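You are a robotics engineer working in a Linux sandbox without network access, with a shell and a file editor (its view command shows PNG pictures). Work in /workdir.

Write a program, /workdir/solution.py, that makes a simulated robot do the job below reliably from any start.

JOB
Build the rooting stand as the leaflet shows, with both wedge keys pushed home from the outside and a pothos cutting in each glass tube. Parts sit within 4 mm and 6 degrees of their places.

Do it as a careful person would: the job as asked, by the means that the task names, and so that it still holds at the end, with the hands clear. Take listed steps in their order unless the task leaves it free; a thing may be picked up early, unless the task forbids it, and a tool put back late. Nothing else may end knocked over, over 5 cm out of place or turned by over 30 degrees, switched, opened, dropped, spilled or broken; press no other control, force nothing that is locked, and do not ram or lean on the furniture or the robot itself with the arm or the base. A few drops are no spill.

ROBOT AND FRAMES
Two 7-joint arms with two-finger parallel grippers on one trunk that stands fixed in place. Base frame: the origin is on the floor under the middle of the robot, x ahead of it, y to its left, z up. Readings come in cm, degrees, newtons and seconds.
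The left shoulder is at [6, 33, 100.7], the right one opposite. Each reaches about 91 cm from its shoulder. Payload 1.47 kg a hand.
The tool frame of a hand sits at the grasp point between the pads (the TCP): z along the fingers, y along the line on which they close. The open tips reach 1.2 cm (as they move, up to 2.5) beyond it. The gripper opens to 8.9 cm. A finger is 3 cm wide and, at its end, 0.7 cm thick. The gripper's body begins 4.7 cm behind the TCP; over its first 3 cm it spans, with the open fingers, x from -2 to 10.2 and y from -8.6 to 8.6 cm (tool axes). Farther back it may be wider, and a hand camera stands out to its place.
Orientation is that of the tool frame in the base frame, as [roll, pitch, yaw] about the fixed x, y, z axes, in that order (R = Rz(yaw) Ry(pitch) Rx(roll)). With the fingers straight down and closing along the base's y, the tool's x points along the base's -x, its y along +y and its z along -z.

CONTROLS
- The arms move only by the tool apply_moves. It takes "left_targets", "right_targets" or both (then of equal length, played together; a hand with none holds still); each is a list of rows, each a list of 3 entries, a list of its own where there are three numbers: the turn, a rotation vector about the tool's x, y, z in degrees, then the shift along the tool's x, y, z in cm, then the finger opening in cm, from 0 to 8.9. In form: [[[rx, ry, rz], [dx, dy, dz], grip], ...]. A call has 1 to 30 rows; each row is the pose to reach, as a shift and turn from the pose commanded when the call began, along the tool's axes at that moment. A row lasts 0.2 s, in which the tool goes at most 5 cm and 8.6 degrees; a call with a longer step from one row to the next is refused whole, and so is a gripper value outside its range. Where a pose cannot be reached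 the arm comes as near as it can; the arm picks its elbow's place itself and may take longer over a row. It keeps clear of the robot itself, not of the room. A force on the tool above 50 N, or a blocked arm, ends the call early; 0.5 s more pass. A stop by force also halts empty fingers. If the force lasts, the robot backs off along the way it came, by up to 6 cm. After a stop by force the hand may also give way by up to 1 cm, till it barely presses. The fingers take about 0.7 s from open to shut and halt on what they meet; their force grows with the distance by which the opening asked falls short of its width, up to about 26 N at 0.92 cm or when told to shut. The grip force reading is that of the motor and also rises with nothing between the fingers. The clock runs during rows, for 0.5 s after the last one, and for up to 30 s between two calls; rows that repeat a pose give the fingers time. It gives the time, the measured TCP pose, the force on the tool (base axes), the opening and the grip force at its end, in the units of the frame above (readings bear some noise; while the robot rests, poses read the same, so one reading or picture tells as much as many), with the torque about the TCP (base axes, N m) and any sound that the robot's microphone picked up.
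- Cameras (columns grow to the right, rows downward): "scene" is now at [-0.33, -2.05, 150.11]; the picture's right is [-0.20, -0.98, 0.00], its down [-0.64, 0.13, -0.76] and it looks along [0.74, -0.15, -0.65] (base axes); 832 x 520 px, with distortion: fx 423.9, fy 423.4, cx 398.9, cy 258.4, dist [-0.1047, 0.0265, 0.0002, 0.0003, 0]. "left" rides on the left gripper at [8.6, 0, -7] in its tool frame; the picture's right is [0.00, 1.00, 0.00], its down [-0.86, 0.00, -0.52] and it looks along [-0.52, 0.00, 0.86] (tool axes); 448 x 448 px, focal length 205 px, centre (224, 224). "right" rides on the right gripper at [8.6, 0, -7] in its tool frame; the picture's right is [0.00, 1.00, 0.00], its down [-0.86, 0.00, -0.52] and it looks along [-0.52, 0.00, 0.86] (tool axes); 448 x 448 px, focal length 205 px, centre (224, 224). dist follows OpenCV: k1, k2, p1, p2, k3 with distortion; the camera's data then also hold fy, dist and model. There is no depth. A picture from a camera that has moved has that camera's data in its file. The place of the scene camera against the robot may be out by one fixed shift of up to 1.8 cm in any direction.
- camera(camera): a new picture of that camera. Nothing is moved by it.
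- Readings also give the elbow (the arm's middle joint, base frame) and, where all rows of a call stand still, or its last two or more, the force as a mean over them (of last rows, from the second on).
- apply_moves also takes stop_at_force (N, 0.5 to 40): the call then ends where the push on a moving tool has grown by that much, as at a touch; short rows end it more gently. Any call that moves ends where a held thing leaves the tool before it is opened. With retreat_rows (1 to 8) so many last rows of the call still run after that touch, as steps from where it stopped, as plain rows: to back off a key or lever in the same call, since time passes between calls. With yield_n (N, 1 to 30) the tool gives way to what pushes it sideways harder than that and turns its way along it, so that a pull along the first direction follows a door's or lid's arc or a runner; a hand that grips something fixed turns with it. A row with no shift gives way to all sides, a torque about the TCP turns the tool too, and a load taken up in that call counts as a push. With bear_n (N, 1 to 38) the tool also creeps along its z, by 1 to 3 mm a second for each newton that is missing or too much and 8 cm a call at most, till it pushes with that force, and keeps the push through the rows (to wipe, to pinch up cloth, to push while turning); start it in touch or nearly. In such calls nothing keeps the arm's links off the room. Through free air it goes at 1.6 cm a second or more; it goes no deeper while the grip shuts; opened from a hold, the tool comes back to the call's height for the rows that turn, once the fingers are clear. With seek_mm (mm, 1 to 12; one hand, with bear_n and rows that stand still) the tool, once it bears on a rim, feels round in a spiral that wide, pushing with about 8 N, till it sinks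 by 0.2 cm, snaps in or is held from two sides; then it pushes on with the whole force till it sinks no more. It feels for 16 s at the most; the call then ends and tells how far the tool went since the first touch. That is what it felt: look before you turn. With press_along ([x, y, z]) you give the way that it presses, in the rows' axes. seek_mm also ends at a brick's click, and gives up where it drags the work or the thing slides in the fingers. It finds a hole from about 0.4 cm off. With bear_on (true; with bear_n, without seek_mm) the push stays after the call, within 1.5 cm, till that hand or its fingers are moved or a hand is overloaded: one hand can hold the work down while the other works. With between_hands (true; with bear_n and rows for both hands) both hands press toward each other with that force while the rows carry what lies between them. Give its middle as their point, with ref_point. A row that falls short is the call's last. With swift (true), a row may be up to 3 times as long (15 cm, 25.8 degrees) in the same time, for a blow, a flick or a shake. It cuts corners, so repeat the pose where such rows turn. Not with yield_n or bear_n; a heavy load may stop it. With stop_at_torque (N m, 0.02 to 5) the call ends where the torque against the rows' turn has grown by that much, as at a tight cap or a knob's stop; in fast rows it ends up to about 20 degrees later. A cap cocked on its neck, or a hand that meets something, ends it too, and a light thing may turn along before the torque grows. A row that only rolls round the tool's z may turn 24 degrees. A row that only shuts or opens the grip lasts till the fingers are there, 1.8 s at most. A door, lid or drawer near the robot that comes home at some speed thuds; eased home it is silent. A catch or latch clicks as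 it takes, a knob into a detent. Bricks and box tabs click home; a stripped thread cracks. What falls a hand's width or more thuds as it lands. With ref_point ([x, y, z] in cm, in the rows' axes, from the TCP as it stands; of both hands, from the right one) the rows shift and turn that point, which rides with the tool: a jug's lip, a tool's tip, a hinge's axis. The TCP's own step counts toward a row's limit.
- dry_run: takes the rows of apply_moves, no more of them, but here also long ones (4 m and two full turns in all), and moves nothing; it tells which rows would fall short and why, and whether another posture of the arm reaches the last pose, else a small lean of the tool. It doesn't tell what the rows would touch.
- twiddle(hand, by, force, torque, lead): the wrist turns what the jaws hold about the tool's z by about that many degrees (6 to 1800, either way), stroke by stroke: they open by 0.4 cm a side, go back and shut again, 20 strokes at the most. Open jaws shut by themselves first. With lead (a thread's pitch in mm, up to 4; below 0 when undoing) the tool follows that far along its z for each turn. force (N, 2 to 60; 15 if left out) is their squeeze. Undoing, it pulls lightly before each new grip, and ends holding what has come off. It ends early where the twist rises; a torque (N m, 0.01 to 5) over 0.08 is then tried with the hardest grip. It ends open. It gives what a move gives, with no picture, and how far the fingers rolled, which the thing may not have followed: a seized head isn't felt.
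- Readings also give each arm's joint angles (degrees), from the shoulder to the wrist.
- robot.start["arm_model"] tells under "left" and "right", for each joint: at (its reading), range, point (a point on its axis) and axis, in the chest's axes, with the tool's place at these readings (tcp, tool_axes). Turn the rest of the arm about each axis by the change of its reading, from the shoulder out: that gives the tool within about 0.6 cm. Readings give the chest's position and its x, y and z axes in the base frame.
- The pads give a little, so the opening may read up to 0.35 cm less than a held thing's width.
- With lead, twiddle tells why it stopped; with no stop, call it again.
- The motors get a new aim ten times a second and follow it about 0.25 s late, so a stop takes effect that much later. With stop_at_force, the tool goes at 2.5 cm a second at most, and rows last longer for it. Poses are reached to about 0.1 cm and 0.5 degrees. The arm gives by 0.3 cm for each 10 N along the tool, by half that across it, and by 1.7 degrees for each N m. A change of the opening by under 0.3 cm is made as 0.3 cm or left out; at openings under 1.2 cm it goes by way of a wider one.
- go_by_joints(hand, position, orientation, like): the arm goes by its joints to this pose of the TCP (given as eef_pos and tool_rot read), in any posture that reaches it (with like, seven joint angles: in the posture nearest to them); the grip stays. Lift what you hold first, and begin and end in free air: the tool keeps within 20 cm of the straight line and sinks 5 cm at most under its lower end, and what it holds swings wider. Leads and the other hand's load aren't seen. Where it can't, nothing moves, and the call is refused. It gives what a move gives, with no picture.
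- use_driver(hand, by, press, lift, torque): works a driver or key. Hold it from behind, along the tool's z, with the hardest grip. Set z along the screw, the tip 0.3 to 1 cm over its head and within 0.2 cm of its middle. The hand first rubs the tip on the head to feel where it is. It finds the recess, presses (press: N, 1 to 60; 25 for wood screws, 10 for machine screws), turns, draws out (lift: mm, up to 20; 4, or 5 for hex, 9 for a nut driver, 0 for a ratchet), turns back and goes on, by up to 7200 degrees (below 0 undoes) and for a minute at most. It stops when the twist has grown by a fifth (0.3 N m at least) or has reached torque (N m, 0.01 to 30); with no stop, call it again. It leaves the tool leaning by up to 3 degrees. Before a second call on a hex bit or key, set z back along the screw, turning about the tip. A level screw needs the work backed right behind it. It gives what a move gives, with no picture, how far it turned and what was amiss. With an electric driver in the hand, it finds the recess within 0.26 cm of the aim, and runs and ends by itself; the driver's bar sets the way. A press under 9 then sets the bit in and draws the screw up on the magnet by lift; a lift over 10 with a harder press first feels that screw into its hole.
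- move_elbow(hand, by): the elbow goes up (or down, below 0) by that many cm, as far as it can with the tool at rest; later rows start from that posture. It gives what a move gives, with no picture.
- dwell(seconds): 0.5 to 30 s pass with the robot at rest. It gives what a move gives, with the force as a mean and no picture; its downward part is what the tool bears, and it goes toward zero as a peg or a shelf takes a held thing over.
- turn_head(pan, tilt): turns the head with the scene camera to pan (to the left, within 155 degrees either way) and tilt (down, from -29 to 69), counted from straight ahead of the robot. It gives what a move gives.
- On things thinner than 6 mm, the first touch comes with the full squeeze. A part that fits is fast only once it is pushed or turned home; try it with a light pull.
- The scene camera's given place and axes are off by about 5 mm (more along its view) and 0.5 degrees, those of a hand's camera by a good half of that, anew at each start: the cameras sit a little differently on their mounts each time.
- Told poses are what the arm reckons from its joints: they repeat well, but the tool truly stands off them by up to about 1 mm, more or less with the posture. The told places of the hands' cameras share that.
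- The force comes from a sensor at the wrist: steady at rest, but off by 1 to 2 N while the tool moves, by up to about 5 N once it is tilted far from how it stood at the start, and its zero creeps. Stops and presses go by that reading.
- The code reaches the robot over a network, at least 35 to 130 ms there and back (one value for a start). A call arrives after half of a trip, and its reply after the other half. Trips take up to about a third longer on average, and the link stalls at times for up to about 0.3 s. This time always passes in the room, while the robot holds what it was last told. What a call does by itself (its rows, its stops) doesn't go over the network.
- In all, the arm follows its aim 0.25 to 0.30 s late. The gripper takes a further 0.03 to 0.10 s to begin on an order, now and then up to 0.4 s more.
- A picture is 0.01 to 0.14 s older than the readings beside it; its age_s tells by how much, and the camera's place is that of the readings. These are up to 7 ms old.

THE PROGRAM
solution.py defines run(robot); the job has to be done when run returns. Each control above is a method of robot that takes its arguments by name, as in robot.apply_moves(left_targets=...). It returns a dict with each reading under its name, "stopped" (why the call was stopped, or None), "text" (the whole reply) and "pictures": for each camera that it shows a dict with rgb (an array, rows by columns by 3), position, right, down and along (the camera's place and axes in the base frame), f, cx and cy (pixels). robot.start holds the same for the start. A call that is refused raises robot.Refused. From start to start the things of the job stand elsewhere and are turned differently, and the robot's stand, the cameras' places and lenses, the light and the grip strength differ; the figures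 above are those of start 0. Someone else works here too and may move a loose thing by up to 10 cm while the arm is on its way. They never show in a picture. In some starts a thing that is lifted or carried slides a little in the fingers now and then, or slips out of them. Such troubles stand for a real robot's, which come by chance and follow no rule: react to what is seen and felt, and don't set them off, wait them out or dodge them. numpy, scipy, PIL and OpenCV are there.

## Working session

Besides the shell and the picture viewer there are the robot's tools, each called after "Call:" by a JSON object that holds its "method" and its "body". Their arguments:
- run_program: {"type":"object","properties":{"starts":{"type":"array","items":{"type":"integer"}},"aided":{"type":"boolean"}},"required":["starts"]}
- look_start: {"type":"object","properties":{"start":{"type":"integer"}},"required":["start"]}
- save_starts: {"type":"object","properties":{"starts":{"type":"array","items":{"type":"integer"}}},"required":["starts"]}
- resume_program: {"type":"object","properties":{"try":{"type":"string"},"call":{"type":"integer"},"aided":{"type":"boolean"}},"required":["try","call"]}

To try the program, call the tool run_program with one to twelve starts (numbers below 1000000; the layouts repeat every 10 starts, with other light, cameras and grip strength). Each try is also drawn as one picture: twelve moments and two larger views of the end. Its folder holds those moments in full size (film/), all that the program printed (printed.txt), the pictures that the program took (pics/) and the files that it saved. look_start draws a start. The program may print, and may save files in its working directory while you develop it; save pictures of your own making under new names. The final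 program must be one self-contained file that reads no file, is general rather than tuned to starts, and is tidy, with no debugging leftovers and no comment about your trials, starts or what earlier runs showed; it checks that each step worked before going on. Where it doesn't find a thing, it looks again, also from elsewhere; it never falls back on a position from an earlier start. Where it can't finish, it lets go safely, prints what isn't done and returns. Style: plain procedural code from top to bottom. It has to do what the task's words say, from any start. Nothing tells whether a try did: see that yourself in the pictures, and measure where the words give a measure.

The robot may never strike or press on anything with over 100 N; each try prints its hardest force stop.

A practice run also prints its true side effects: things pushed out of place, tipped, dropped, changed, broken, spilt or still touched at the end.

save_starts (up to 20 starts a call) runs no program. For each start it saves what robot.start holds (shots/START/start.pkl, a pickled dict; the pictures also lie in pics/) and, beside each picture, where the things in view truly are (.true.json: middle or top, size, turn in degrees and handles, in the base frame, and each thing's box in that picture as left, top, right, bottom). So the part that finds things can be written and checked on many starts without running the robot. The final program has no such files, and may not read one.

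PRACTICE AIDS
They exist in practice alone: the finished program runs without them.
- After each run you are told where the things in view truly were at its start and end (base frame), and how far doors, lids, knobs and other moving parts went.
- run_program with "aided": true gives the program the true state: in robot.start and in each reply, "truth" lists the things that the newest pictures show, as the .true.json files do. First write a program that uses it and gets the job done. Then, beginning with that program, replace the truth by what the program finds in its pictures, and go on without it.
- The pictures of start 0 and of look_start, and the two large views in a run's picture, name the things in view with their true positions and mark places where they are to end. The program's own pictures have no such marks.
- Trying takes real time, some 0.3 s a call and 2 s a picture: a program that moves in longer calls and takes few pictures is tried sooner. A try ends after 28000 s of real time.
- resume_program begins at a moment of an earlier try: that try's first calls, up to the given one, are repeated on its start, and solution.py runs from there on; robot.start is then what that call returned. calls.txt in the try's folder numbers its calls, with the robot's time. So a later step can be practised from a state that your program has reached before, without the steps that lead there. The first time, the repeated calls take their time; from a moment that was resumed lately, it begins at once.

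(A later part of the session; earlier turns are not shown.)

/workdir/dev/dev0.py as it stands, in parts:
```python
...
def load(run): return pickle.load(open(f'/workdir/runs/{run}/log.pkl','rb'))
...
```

View /workdir/view/m.png

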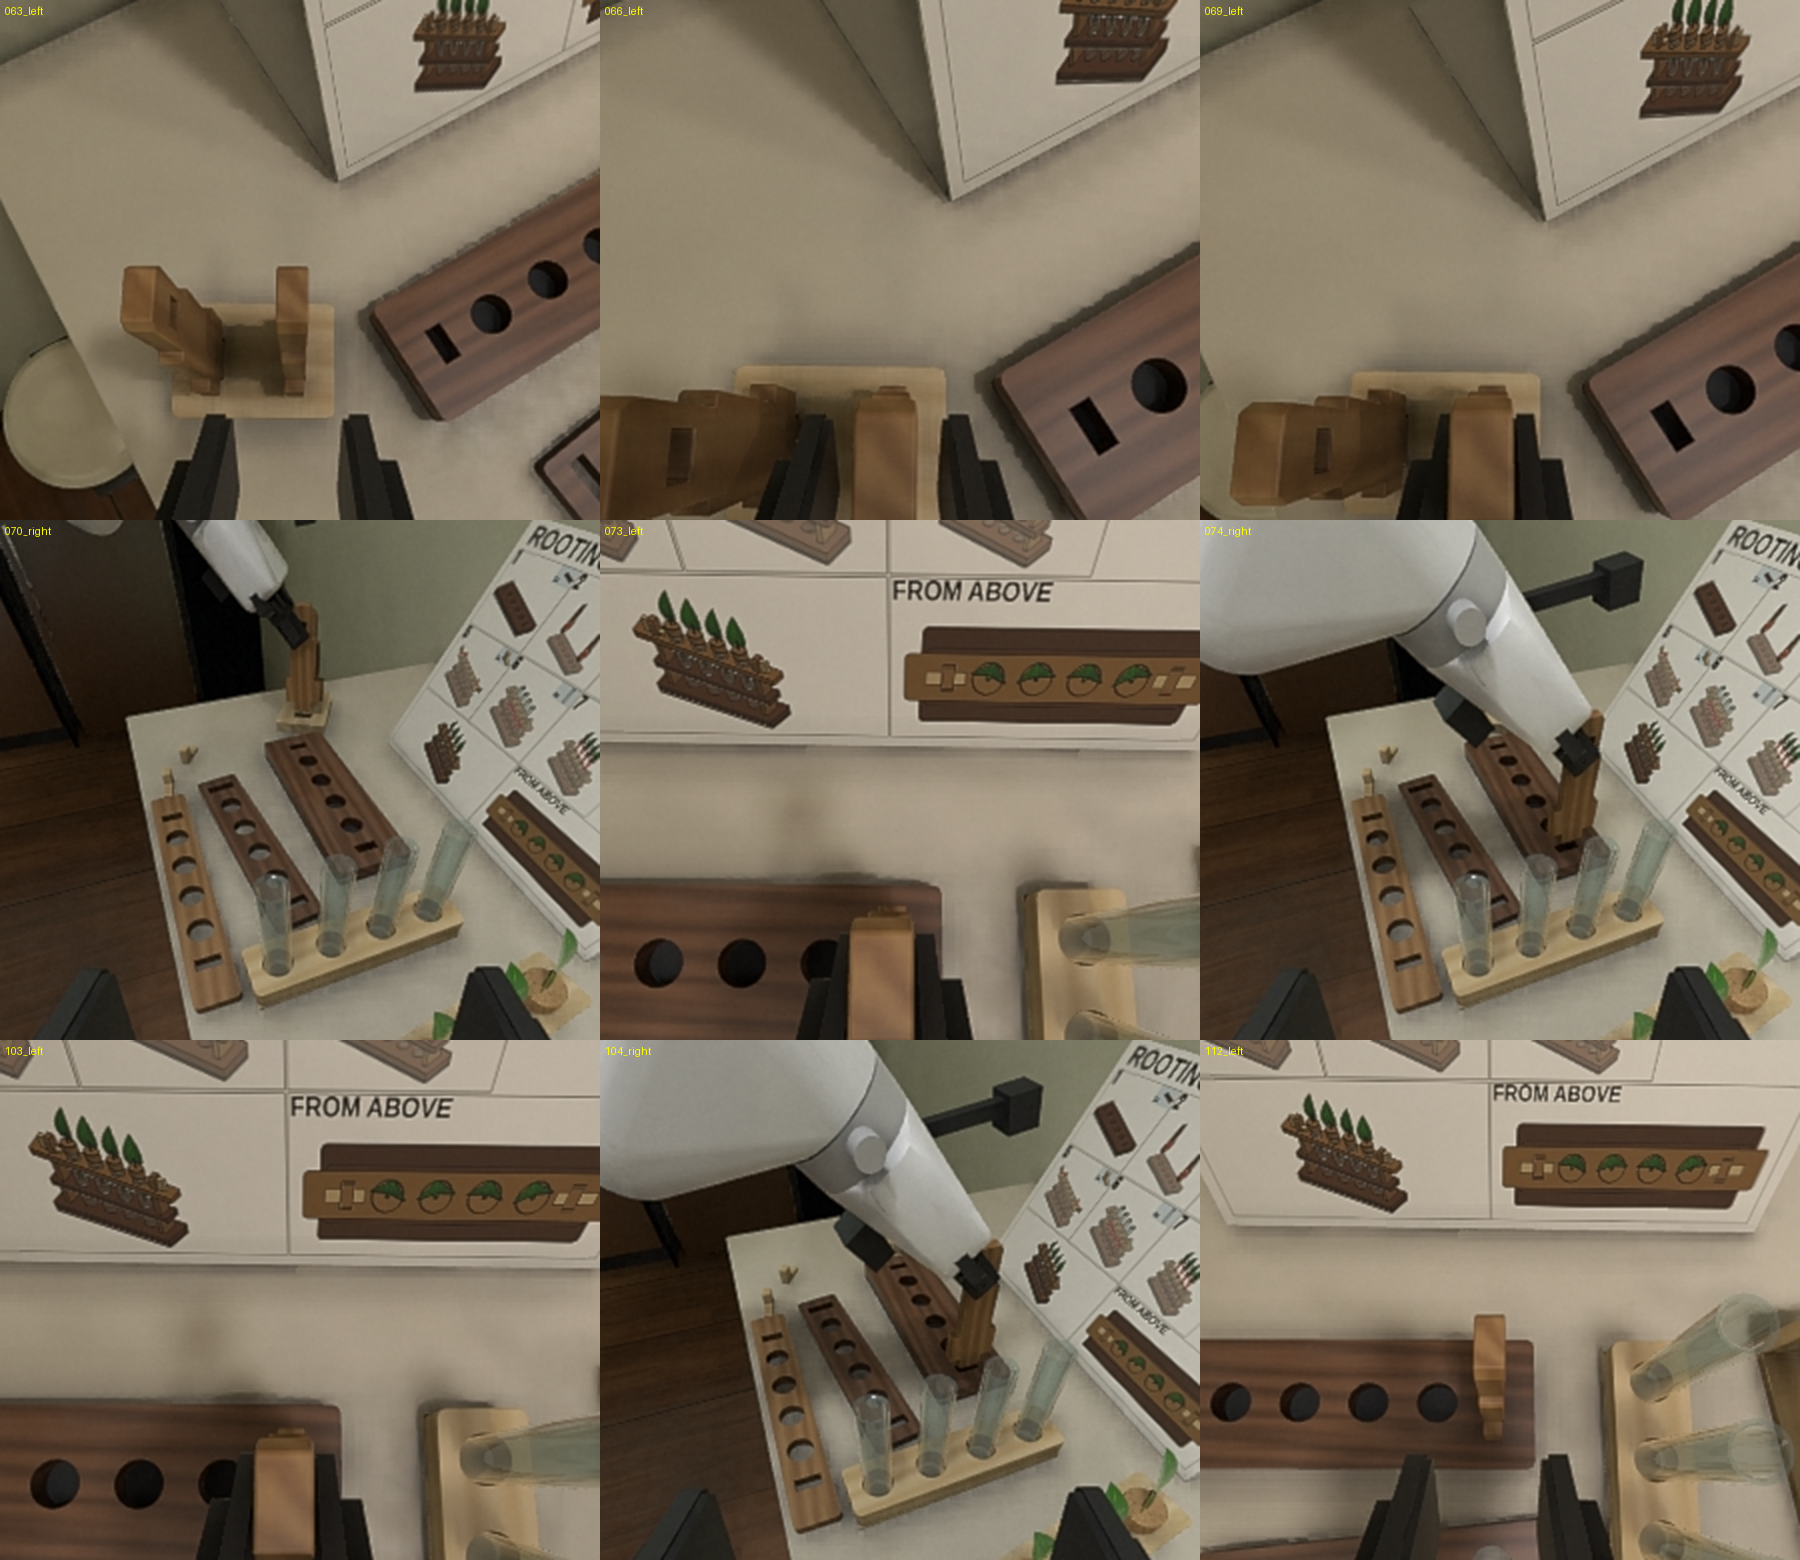

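```bash
cd /workdir && cat dev/build.sh dev/s.sh src/z_debug.py && grep -n "# DEBUG" src/*.py | cut -c1-200 && dev/build.sh
```

```text
#!/bin/sh
# usage: dev/build.sh [job file]   (debug build)
cd /workdir && cat src/a_base.py src/b_shapes.py src/c_vision.py src/d_motion.py src/e_find.py src/f_handle.py ${@:-src/g_job.py} src/z_debug.py > solution.py && python3 -m py_compile solution.py
#!/bin/sh
# usage: s.sh run [from-call to-call]  : short log
awk -v a=${2:-0} -v b=${3:-99999} '/^#/{n=substr($1,2)+0} n>=a&&n<=b' /workdir/runs/$1/dbg.txt | grep -E "${4:-tap|end |held|there|option|TROUBLE|touch|gap|sits|LOOKED|MISSING|lean|across|pic|short|left the}" | sed -E 's/^#([0-9]+) +([0-9.]+) pic (.)[a-z]+ ([0-9]+)/#\1 \3\4/' | awk '/^#[0-9]+ [lr][0-9]+$/{printf "%s ",$0;next}{print}' | sed -E 's/ +/ /g' | cut -c1-${5:-190}


# ---- DEBUG ONLY
import pickle, traceback
LOG = []
_DBG = open('dbg.txt', 'w')
def dbg(*a): print(*a, file=_DBG, flush=True)
_picture, _move, _travel, _grip = picture, move, travel, grip
def _now(): return '%6.1f' % S['last']['time']
class _Spy:
    def __init__(self, robot): self._r = robot; self.n = 0; self.reply = None
    def __getattr__(self, k):
        a = getattr(self._r, k)
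        if k in ('start', 'Refused') or not callable(a): return a
        def call(*p, **kw):
            self.n += 1; self.reply = a(*p, **kw); return self.reply
        return call
def _tag(): return '#%d %s' % (S['robot'].n, _now())
def picture(camera):
    v = _picture(camera); reply = S['robot'].reply
    LOG.append(dict(name='%03d' % len(LOG), cam=camera, pic=reply['pictures'][camera], truth=reply.get('truth'), read={k: x for k, x in S['last'].items() if k not in ('pictures', 'truth')},
                    things={n: {k: x for k, x in t.items() if k != 'shape'} for n, t in THINGS.items()}, mount={c: m.copy() for c, m in S['mount'].items()}, camera=S['camera'], table=S['table'], call=S['robot'].n,
                    state=__import__("copy").deepcopy({k: x for k, x in S.items() if k not in ("robot", "last", "surveyed")})))
    v['name'] = LOG[-1]['name']
    dbg(_tag(), 'pic', camera, LOG[-1]['name'])
    return v
def _sound():
    return [l for l in S['last']['text'].split('\n') if not l.startswith(('time', 'left_', 'right_', 'chest', 'head', 'truth', 'left joints', 'right joints')) and 'joints allow' not in l and l.strip()] or ''
def _f(a, n=2): return '[' + ' '.join(('%.*f' % (n, x)) for x in a) + ']'
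def _report(kind, hand, goal, r):
    e = tool_pose(hand); L = S['last']
    dbg(_tag(), kind, hand[0], _f(goal[:3, 3]), 'e', _f(e[:3, 3] - goal[:3, 3]), _f(turn_of(e[:3, :3] @ goal[:3, :3].T), 1), 'F', _f(L[hand + '_ft_force'], 1), _f(L[hand + '_ft_torque']), 'w', L[hand + '_grip_width'], _f(L[hand + '_joint angles'], 0) if kind == 'travel' or r else '', 'elb', int(L[hand + '_elbow'][2]), r or '', _sound() if not r else '')
    return r
def move(hand, *goals, **k): return _report('move', hand, goals[-1], _move(hand, *goals, **k))
def travel(hand, goal): return _report('travel', hand, goal, _travel(hand, goal))
def grip(hand, width):
    r = _grip(hand, width); dbg(_tag(), 'grip', hand[0], round(width, 2), '->', r, S['last'][hand + '_finger_force'], _f(S['last'][hand + '_ft_force'], 1), _sound()); return r
_run = run
def run(robot):
    np.set_printoptions(suppress=True, linewidth=200)
    try: _run(_Spy(robot))
    except BaseException: dbg(traceback.format_exc()); print(traceback.format_exc()[-600:])
    finally: pickle.dump(LOG, open('log.pkl', 'wb'))
def resume(robot, run, k):
    l = pickle.load(open(f'/workdir/runs/{run}/log.pkl', 'rb'))[k]
    S.clear(); THINGS.clear(); S.update(l['state']); S.update(robot=robot, last=robot.start, mount=l['mount'])
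    if 'arm_model' not in robot.start: robot.start.update({k: v for k, v in pickle.load(open('/workdir/shots/0/start.pkl', 'rb')).items() if k not in robot.start})
    for k2, v in l['read'].items(): robot.start.setdefault(k2, v)
    S['aim'] = {h: tool_pose(h) for h in HANDS}; S['grip'] = dict(S['grip'])
    for n, t in l['things'].items(): add(n, t['T']).update(t)
src/c_vision.py:460:    S['trials'] = [(round(t[0], 2), t[2], t[1][:3, 3].round(1).tolist()) for t in sorted(trials, key=lambda t: -t[0])]  # DEBUG
src/e_find.py:116:    dbg('   LOOKED FOR', name, THINGS[name]['lost'], S.get('trials')[:4], _f(pose(name)[:3, 3]))  # DEBUG
src/e_find.py:141:    dbg('   there?', name, '%.2f %.2f' % (score, match(name)), THINGS[name]['count'], len(trials), (T[:3, 3] - before[:3, 3]).round(2), '%.2f' % wrap(heading(T[:3, 0]) - heading(befo
src/e_find.py:154:            dbg('   MISSING', name, '%.2f' % match(name), THINGS[name]['count'])  # DEBUG
src/e_find.py:172:    dbg('   lean?', name, _f([t[0] for t in trials]), anew)  # DEBUG
src/f_handle.py:142:    if chosen: dbg('   option', name, chosen['hand'], 'az %.0f tilt %.0f worth %.2f cost %.2f' % (azimuth_of(chosen['T']), np.degrees(np.arcsin(chosen['T'][2, 0])), best, chosen['c
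src/f_handle.py:197:        dbg('   across', hand, _f(across))  # DEBUG
src/f_handle.py:252:    d = inverse(before) @ thing["T"]; dbg('   held', name, _f([t[0] for t in trials]), thing['count'], _f(apply(d, thing['pivot']) - thing['pivot']), _f(turn_of(d[:3, :3])))  # DEB
src/g_job.py:44:            dbg('      tap', name, height, tap, _f(pose(name)[:3, 3] - goal[:3, 3]), _f(turn_of(pose(name)[:3, :3] @ goal[:3, :3].T)))  # DEBUG
src/g_job.py:52:    dbg('      end', name, _f(pose(name)[:3, 3] - goal[:3, 3]), _f(turn_of(pose(name)[:3, :3] @ goal[:3, :3].T)))  # DEBUG
src/g_job.py:69:    dbg('   sits', name, _f([t[0] for t in trials]), _f(T[:3, 3] - goal[:3, 3]))  # DEBUG
src/g_job.py:137:    dbg('      touch', name, _f((inverse(key_seat(side)) @ pose(name))[:3, 3]))  # DEBUG
src/g_job.py:143:        dbg('      end', name, aside, _f((inverse(key_seat(side)) @ pose(name))[:3, 3]), _f(force(hand) - before))  # DEBUG
src/g_job.py:166:    dbg('      gap', name, _f([t[0] for t in trials]), THINGS[name]['count'], _f((inverse(key_seat(side)) @ T)[:3, 3]))  # DEBUG
src/g_job.py:242:            dbg('TROUBLE', trouble)  # DEBUG
```

Call:
{"method": "run_program", "body": {"starts": [499], "aided": true}}

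```text
start 499: the program ran to its end; ended at 658 s after 389 calls; force stops 0; side effects: none; picture: runs/033_start499/film.png
truly, at the start (base frame, cm): stand base middle [71.8, 8.3, 75.2], turned -89.0 degrees; stepped upright middle [78.7, 33.4, 81.7], turned -120.0 degrees; wedge key middle [56.2, 26.1, 75.2], turned -123.0 degrees; stepped upright middle [75.8, 28.6, 81.7], turned -120.0 degrees; wedge key middle [51.9, 19.0, 75.2], turned 78.0 degrees; wide rail middle [60.0, 4.2, 74.7], turned -83.0 degrees; long rail middle [81.7, -1.8, 74.7], turned -90.0 degrees; glass tube middle [57.4, -14.1, 81.3], turned -89.0 degrees; pothos cutting middle [58.5, -28.6, 82.4], turned -11.0 degrees; glass tube middle [62.8, -14.0, 81.3], turned -89.0 degrees; pothos cutting middle [63.8, -27.7, 82.4], turned 29.0 degrees; glass tube middle [68.2, -13.9, 81.3], turned -89.0 degrees; pothos cutting middle [69.1, -26.9, 82.4], turned 4.0 degrees; glass tube middle [73.6, -13.8, 81.3], turned -89.0 degrees; pothos cutting middle [74.5, -26.0, 82.4], turned 19.0 degrees; cutting holder middle [66.5, -27.3, 77.7], turned -81.0 degrees
truly, at the end (base frame, cm): stand base middle [71.8, 8.3, 75.2], turned -89.0 degrees; stepped upright middle [71.7, 19.5, 82.3], turned -89.0 degrees; wedge key middle [72.1, -3.2, 88.1], turned -89.0 degrees; stepped upright middle [72.1, -3.0, 82.3], turned -89.0 degrees; wedge key middle [71.7, 19.7, 88.1], turned 91.0 degrees; wide rail middle [71.9, 8.2, 80.5], turned -89.0 degrees; long rail middle [71.9, 8.2, 86.2], turned -89.0 degrees; glass tube middle [71.7, 15.4, 81.5], turned -84.0 degrees; pothos cutting middle [71.8, 15.5, 89.3], turned -20.0 degrees; glass tube middle [71.9, 10.6, 81.5], turned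 -89.0 degrees; pothos cutting middle [71.9, 10.7, 89.3], turned 21.0 degrees; glass tube middle [72.0, 5.8, 81.5], turned -89.0 degrees; pothos cutting middle [72.0, 5.9, 89.3], turned -5.0 degrees; glass tube middle [72.0, 1.1, 81.5], turned -90.0 degrees; pothos cutting middle [71.9, 1.1, 89.3], turned 11.0 degrees; cutting holder middle [66.5, -27.3, 77.7], turned -80.0 degrees
The rooting stand is built.
```

```bash
cd /workdir && cp dev/final_032.py solution.py && dev/s.sh 033_start499 45 95 . ; python3 - <<'E'
import json,numpy as np
for n in ['063_left','066_left','069_left','073_left','103_left','112_left']:
    j=json.load(open(f'/workdir/runs/032_start499/pics/{n}.json')); print(n,np.round(j['position'],2),np.round(j['along'],3))
import pickle
L=pickle.load(open('/workdir/runs/033_start499/log.pkl','rb'))
for l in L[16:26]:
    if l['cam']=='left': print(l['name'],l['call'],np.round(l['pic']['position'],2),np.round(l['pic']['along'],3))
E
```

```text
#45 l013 there? long rail 0.97 0.98 292 1 [-0.03 0.04 0.03] 0.03
 option upright 1 left az -30 tilt 40 worth 0.71 cost 0.40
#46 84.8 move l [45.75 0.49 98.18] e [-0.18 0.01 -0.01] [0.0 0.0 0.0] F [-0.3 0.0 -0.4] [0.00 -0.07 0.00] w 3.37 elb 130 
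#47 89.0 travel l [69.73 32.23 98.18] e [-0.02 -0.01 0.05] [0.1 0.2 -0.2] F [-0.2 -0.5 -0.5] [0.03 -0.05 0.04] w 3.37 [-5 14 2 110 45 29 -68] elb 128 
#48 90.4 grip l 3.0 -> 2.97 0.1 [-0.1 -0.6 -0.6] 
#49 91.6 move l [69.73 32.23 93.13] e [0.05 -0.02 -0.01] [0.0 0.2 -0.2] F [-0.2 -0.1 -0.5] [-0.01 -0.06 0.03] w 2.97 elb 127 
#50 l014 lean? upright 1 [0.78 -0.10 0.05 0.01 -0.04] False
 there? upright 1 0.74 0.79 52 1 [ 0.02 -0.05 -0.01] 0.53
#51 96.0 move l [74.48 29.40 86.63] e [0.03 0.02 -0.02] [0.1 -0.1 0.2] F [-0.6 -0.3 -0.4] [0.02 -0.10 0.05] w 2.97 elb 122 
#52 l015 there? upright 1 0.71 0.66 45 1 [-0.04 0.01 0. ] -0.33
#53 97.5 grip l 0 -> 1.21 28.3 [-0.7 -0.5 -0.4] 
#54 98.7 move l [74.50 29.42 89.12] e [-0.04 -0.03 -0.01] [-0.0 -0.0 -0.0] F [-0.3 -0.3 -0.9] [0.02 -0.06 0.04] w 1.21 elb 123 
#55 l016 #56 r017 held upright 1 [0.77 0.68 0.68 0.53 0.48 0.44 0.45 0.42] 141 [0.01 -0.01 0.03] [0.08 0.01 0.00]
 across left [-0.00 0.00 -0.00]
#57 103.6 move l [70.51 -2.92 89.98] e [-0.05 -0.03 0.02] [-0.2 -0.0 0.0] F [-0.3 -0.1 -0.7] [0.02 -0.04 0.00] w 1.21 elb 115 
#58 l018 there? base 0.96 0.97 174 1 [-0.05 0.03 -0.03] 0.06
#59 r019 held upright 1 [0.80 0.75 0.69 0.68 0.65 0.43 0.41 0.36] 154 [-0.01 0.06 -0.46] [-0.05 0.03 -0.01]
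#60 105.1 move l [70.53 -2.89 89.51] e [-0.03 0.06 0.06] [-0.2 -0.0 -0.1] F [-0.3 -0.3 -0.8] [0.05 -0.05 0.03] w 1.21 elb 115 
#61 107.3 move l [70.53 -2.89 88.56] e [-0.02 0.04 -0.05] [-0.2 -0.0 -0.1] F [-0.2 -0.3 -0.8] [0.03 -0.04 0.03] w 1.21 elb 115 
 tap upright 1 1.5 (0, 0) [-0.01 -0.01 0.90] [-0.19 -0.04 -0.05]
#62 108.4 move l [70.53 -2.89 88.11] e [-0.02 0.03 0.02] [-0.2 -0.0 -0.1] F [-0.4 -0.3 -0.7] [0.04 -0.06 0.03] w 1.21 elb 115 
#63 111.0 move l [70.53 -2.89 86.71] e [-0.02 -0.01 1.05] [-0.2 -0.0 -0.1] F [-0.3 -0.5 0.2] [0.07 -0.08 0.04] w 1.21 [71 54 -50 89 29 20 23] elb 115 stopped in row 10 (left hand): the force
 end upright 1 [-0.01 -0.06 0.15] [-0.19 -0.04 -0.05]
#64 112.4 grip l 3.0 -> 2.97 0.1 [-0.3 -0.5 -0.4] 
#65 114.2 move l [65.04 -2.98 94.26] e [0.03 0.01 -0.02] [-0.1 -0.0 -0.1] F [-0.2 -0.4 0.0] [0.04 -0.02 0.04] w 2.97 elb 119 
#66 l020 there? base 0.91 0.93 224 1 [ 0.05 -0.07 -0.06] -0.23
 sits upright 1 [0.86 0.69 0.51 0.37] [0.07 -0.01 0.03]
 option upright 2 left az -30 tilt 10 worth 1.10 cost 0.10
#67 115.5 move l [65.04 -2.98 98.74] e [0.00 -0.06 -0.04] [0.0 -0.0 -0.1] F [-0.1 -0.3 -0.4] [0.04 -0.05 0.02] w 2.97 elb 121 
#68 118.3 travel l [76.96 34.42 98.74] e [0.01 0.08 0.08] [-0.3 -0.2 0.2] F [-0.2 -0.3 -0.6] [0.06 -0.06 0.01] w 2.97 [-4 47 1 47 5 77 -34] elb 116 
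#69 119.4 move l [76.99 34.42 95.56] e [-0.05 0.03 0.07] [-0.2 -0.1 0.2] F [-0.1 -0.2 -0.8] [0.03 -0.03 0.00] w 2.97 elb 117 
#70 l021 lean? upright 2 [0.84 -0.15 0.02 0.00 -0.08] False
 there? upright 2 0.87 0.81 53 1 [-0.03 -0.01 -0.03] 0.04
#71 123.8 move l [78.23 33.68 87.16] e [0.00 -0.03 0.11] [-0.1 -0.2 0.1] F [-0.4 -0.2 -0.1] [0.03 -0.06 0.01] w 2.97 elb 114 
#72 l022 there? upright 2 0.87 0.82 87 1 [ 0.02 -0.01 -0.03] -0.10
#73 125.0 grip l 0 -> 1.21 27.6 [-0.7 0.0 0.0] 
#74 126.3 move l [78.24 33.68 89.64] e [0.01 -0.02 0.03] [-0.0 -0.0 -0.0] F [-0.2 0.0 -1.3] [-0.01 -0.04 0.00] w 1.21 elb 115 
#75 l023 #76 r024 held upright 2 [0.75 0.69 0.63 0.65 0.53 0.48 0.50 0.52] 165 [0.01 0.06 0.06] [-0.09 -0.00 0.01]
 across left [-0.00 0.01 -0.00]
#77 129.4 move l [71.33 19.45 90.58] e [0.03 -0.08 0.02] [0.1 0.0 -0.2] F [-0.4 -1.0 -1.2] [0.11 -0.08 0.02] w 1.21 elb 121 
#78 l025 there? base 0.85 0.87 200 1 [0. 0.05 0.05] 0.04
#79 r026 held upright 2 [0.79 0.72 0.56 0.57 0.46 0.44 0.36 0.34] 137 [-0.01 -0.08 0.07] [0.11 -0.12 0.03]
#80 131.1 move l [71.25 19.51 89.72] e [0.02 0.04 -0.01] [0.0 0.1 -0.1] F [-0.3 0.0 -0.9] [0.01 -0.06 0.00] w 1.21 elb 121 
#81 133.3 move l [71.25 19.51 88.77] e [-0.03 0.01 0.02] [0.0 0.1 -0.1] F [-0.4 -0.3 -1.0] [0.06 -0.07 0.01] w 1.21 elb 121 
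 tap upright 2 1.5 (0, 0) [-0.05 0.01 0.97] [0.02 0.12 -0.11]
#82 134.4 move l [71.25 19.51 88.32] e [-0.03 -0.00 0.01] [0.0 0.1 -0.1] F [-0.5 -0.1 -1.0] [0.02 -0.08 0.01] w 1.21 elb 121 
#83 137.4 move l [71.25 19.51 86.92] e [0.00 -0.01 0.82] [0.0 0.0 -0.1] F [-0.2 0.1 -0.3] [0.01 -0.07 0.00] w 1.21 [17 36 -6 84 2 50 12] elb 121 stopped in row 12 (left hand): the force on t
 end upright 2 [-0.00 -0.01 -0.08] [0.02 0.02 -0.11]
#84 138.5 grip l 3.0 -> 3.04 0.0 [-0.2 -0.1 -0.5] 
#85 140.3 move l [69.74 19.50 96.11] e [0.01 0.05 0.00] [0.0 0.0 0.0] F [-0.5 0.0 -0.5] [0.01 -0.08 -0.01] w 3.04 elb 123 
#86 l027 there? base 0.93 0.94 211 1 [-0.02 -0.03 -0.02] 0.23
 sits upright 2 [0.78 0.71 0.43 0.36] [0.01 0.00 -0.01]
 option wide rail left az 7 tilt 45 worth 1.20 cost 0.00
 option wide rail left az 7 tilt 45 worth 1.20 cost 0.00
#87 141.6 move l [69.74 19.50 98.79] e [-0.02 0.06 0.00] [0.0 0.0 0.0] F [-0.1 -0.2 -0.8] [0.04 -0.04 0.00] w 3.04 elb 124 
#88 144.1 travel l [54.39 3.59 98.79] e [-0.04 0.00 -0.01] [-0.1 -0.0 0.1] F [-0.7 -0.2 -0.2] [0.03 -0.09 0.01] w 3.04 [39 2 -0 124 -60 35 90] elb 129 
#89 145.0 grip l 3.4 -> 3.43 0.1 [-0.6 -0.2 -0.4] 
#90 147.0 move l [54.39 3.59 82.06] e [0.00 0.01 0.00] [-0.1 -0.0 0.1] F [-0.5 -0.5 -0.2] [0.06 -0.07 0.04] w 3.43 elb 126 
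#91 l028 there? wide rail 0.96 0.96 296 1 [-0.03 -0.01 0.05] -0.06
#92 150.8 move l [59.28 4.15 77.14] e [0.01 0.05 0.04] [-0.1 0.1 0.1] F [-0.5 -0.4 -0.3] [0.06 -0.08 0.04] w 3.43 elb 122 
#93 l029 there? wide rail 0.89 0.92 195 1 [ 0.02 -0.02 0.07] 0.04
#94 152.1 grip l 0 -> 1.91 27.6 [-1.5 0.4 3.2] 
#95 153.4 move l [59.27 4.15 79.85] e [-0.09 0.06 -0.08] [0.1 0.2 0.1] F [-0.4 -0.1 -1.4] [0.02 -0.07 0.00] w 1.91 elb 123 
063_left [ 71.5   31.17 103.92] [ 0.133 -0.077 -0.988]
066_left [76.31 28.36 97.43] [ 0.132 -0.076 -0.988]
069_left [76.3  28.35 99.89] [ 0.132 -0.076 -0.988]
073_left [ 72.68  -2.84 100.94] [ 0.152  0.003 -0.988]
103_left [ 72.6   -2.99 100.68] [ 0.154  0.006 -0.988]
112_left [ 67.08  -3.03 105.09] [ 0.156  0.005 -0.988]
016 55 [76.23 28.35 99.96] [ 0.136 -0.074 -0.988]
018 58 [ 72.5   -2.89 100.9 ] [ 0.157 -0.    -0.988]
020 66 [ 67.05  -2.86 105.13] [ 0.157 -0.001 -0.988]
021 70 [ 83.15  30.79 103.99] [-0.31   0.177 -0.934]
022 72 [84.44 30.05 95.66] [-0.309  0.178 -0.934]
023 75 [84.47 30.05 98.05] [-0.309  0.178 -0.934]
025 78 [78.57 19.54 98.93] [-0.358 -0.006 -0.934]
```

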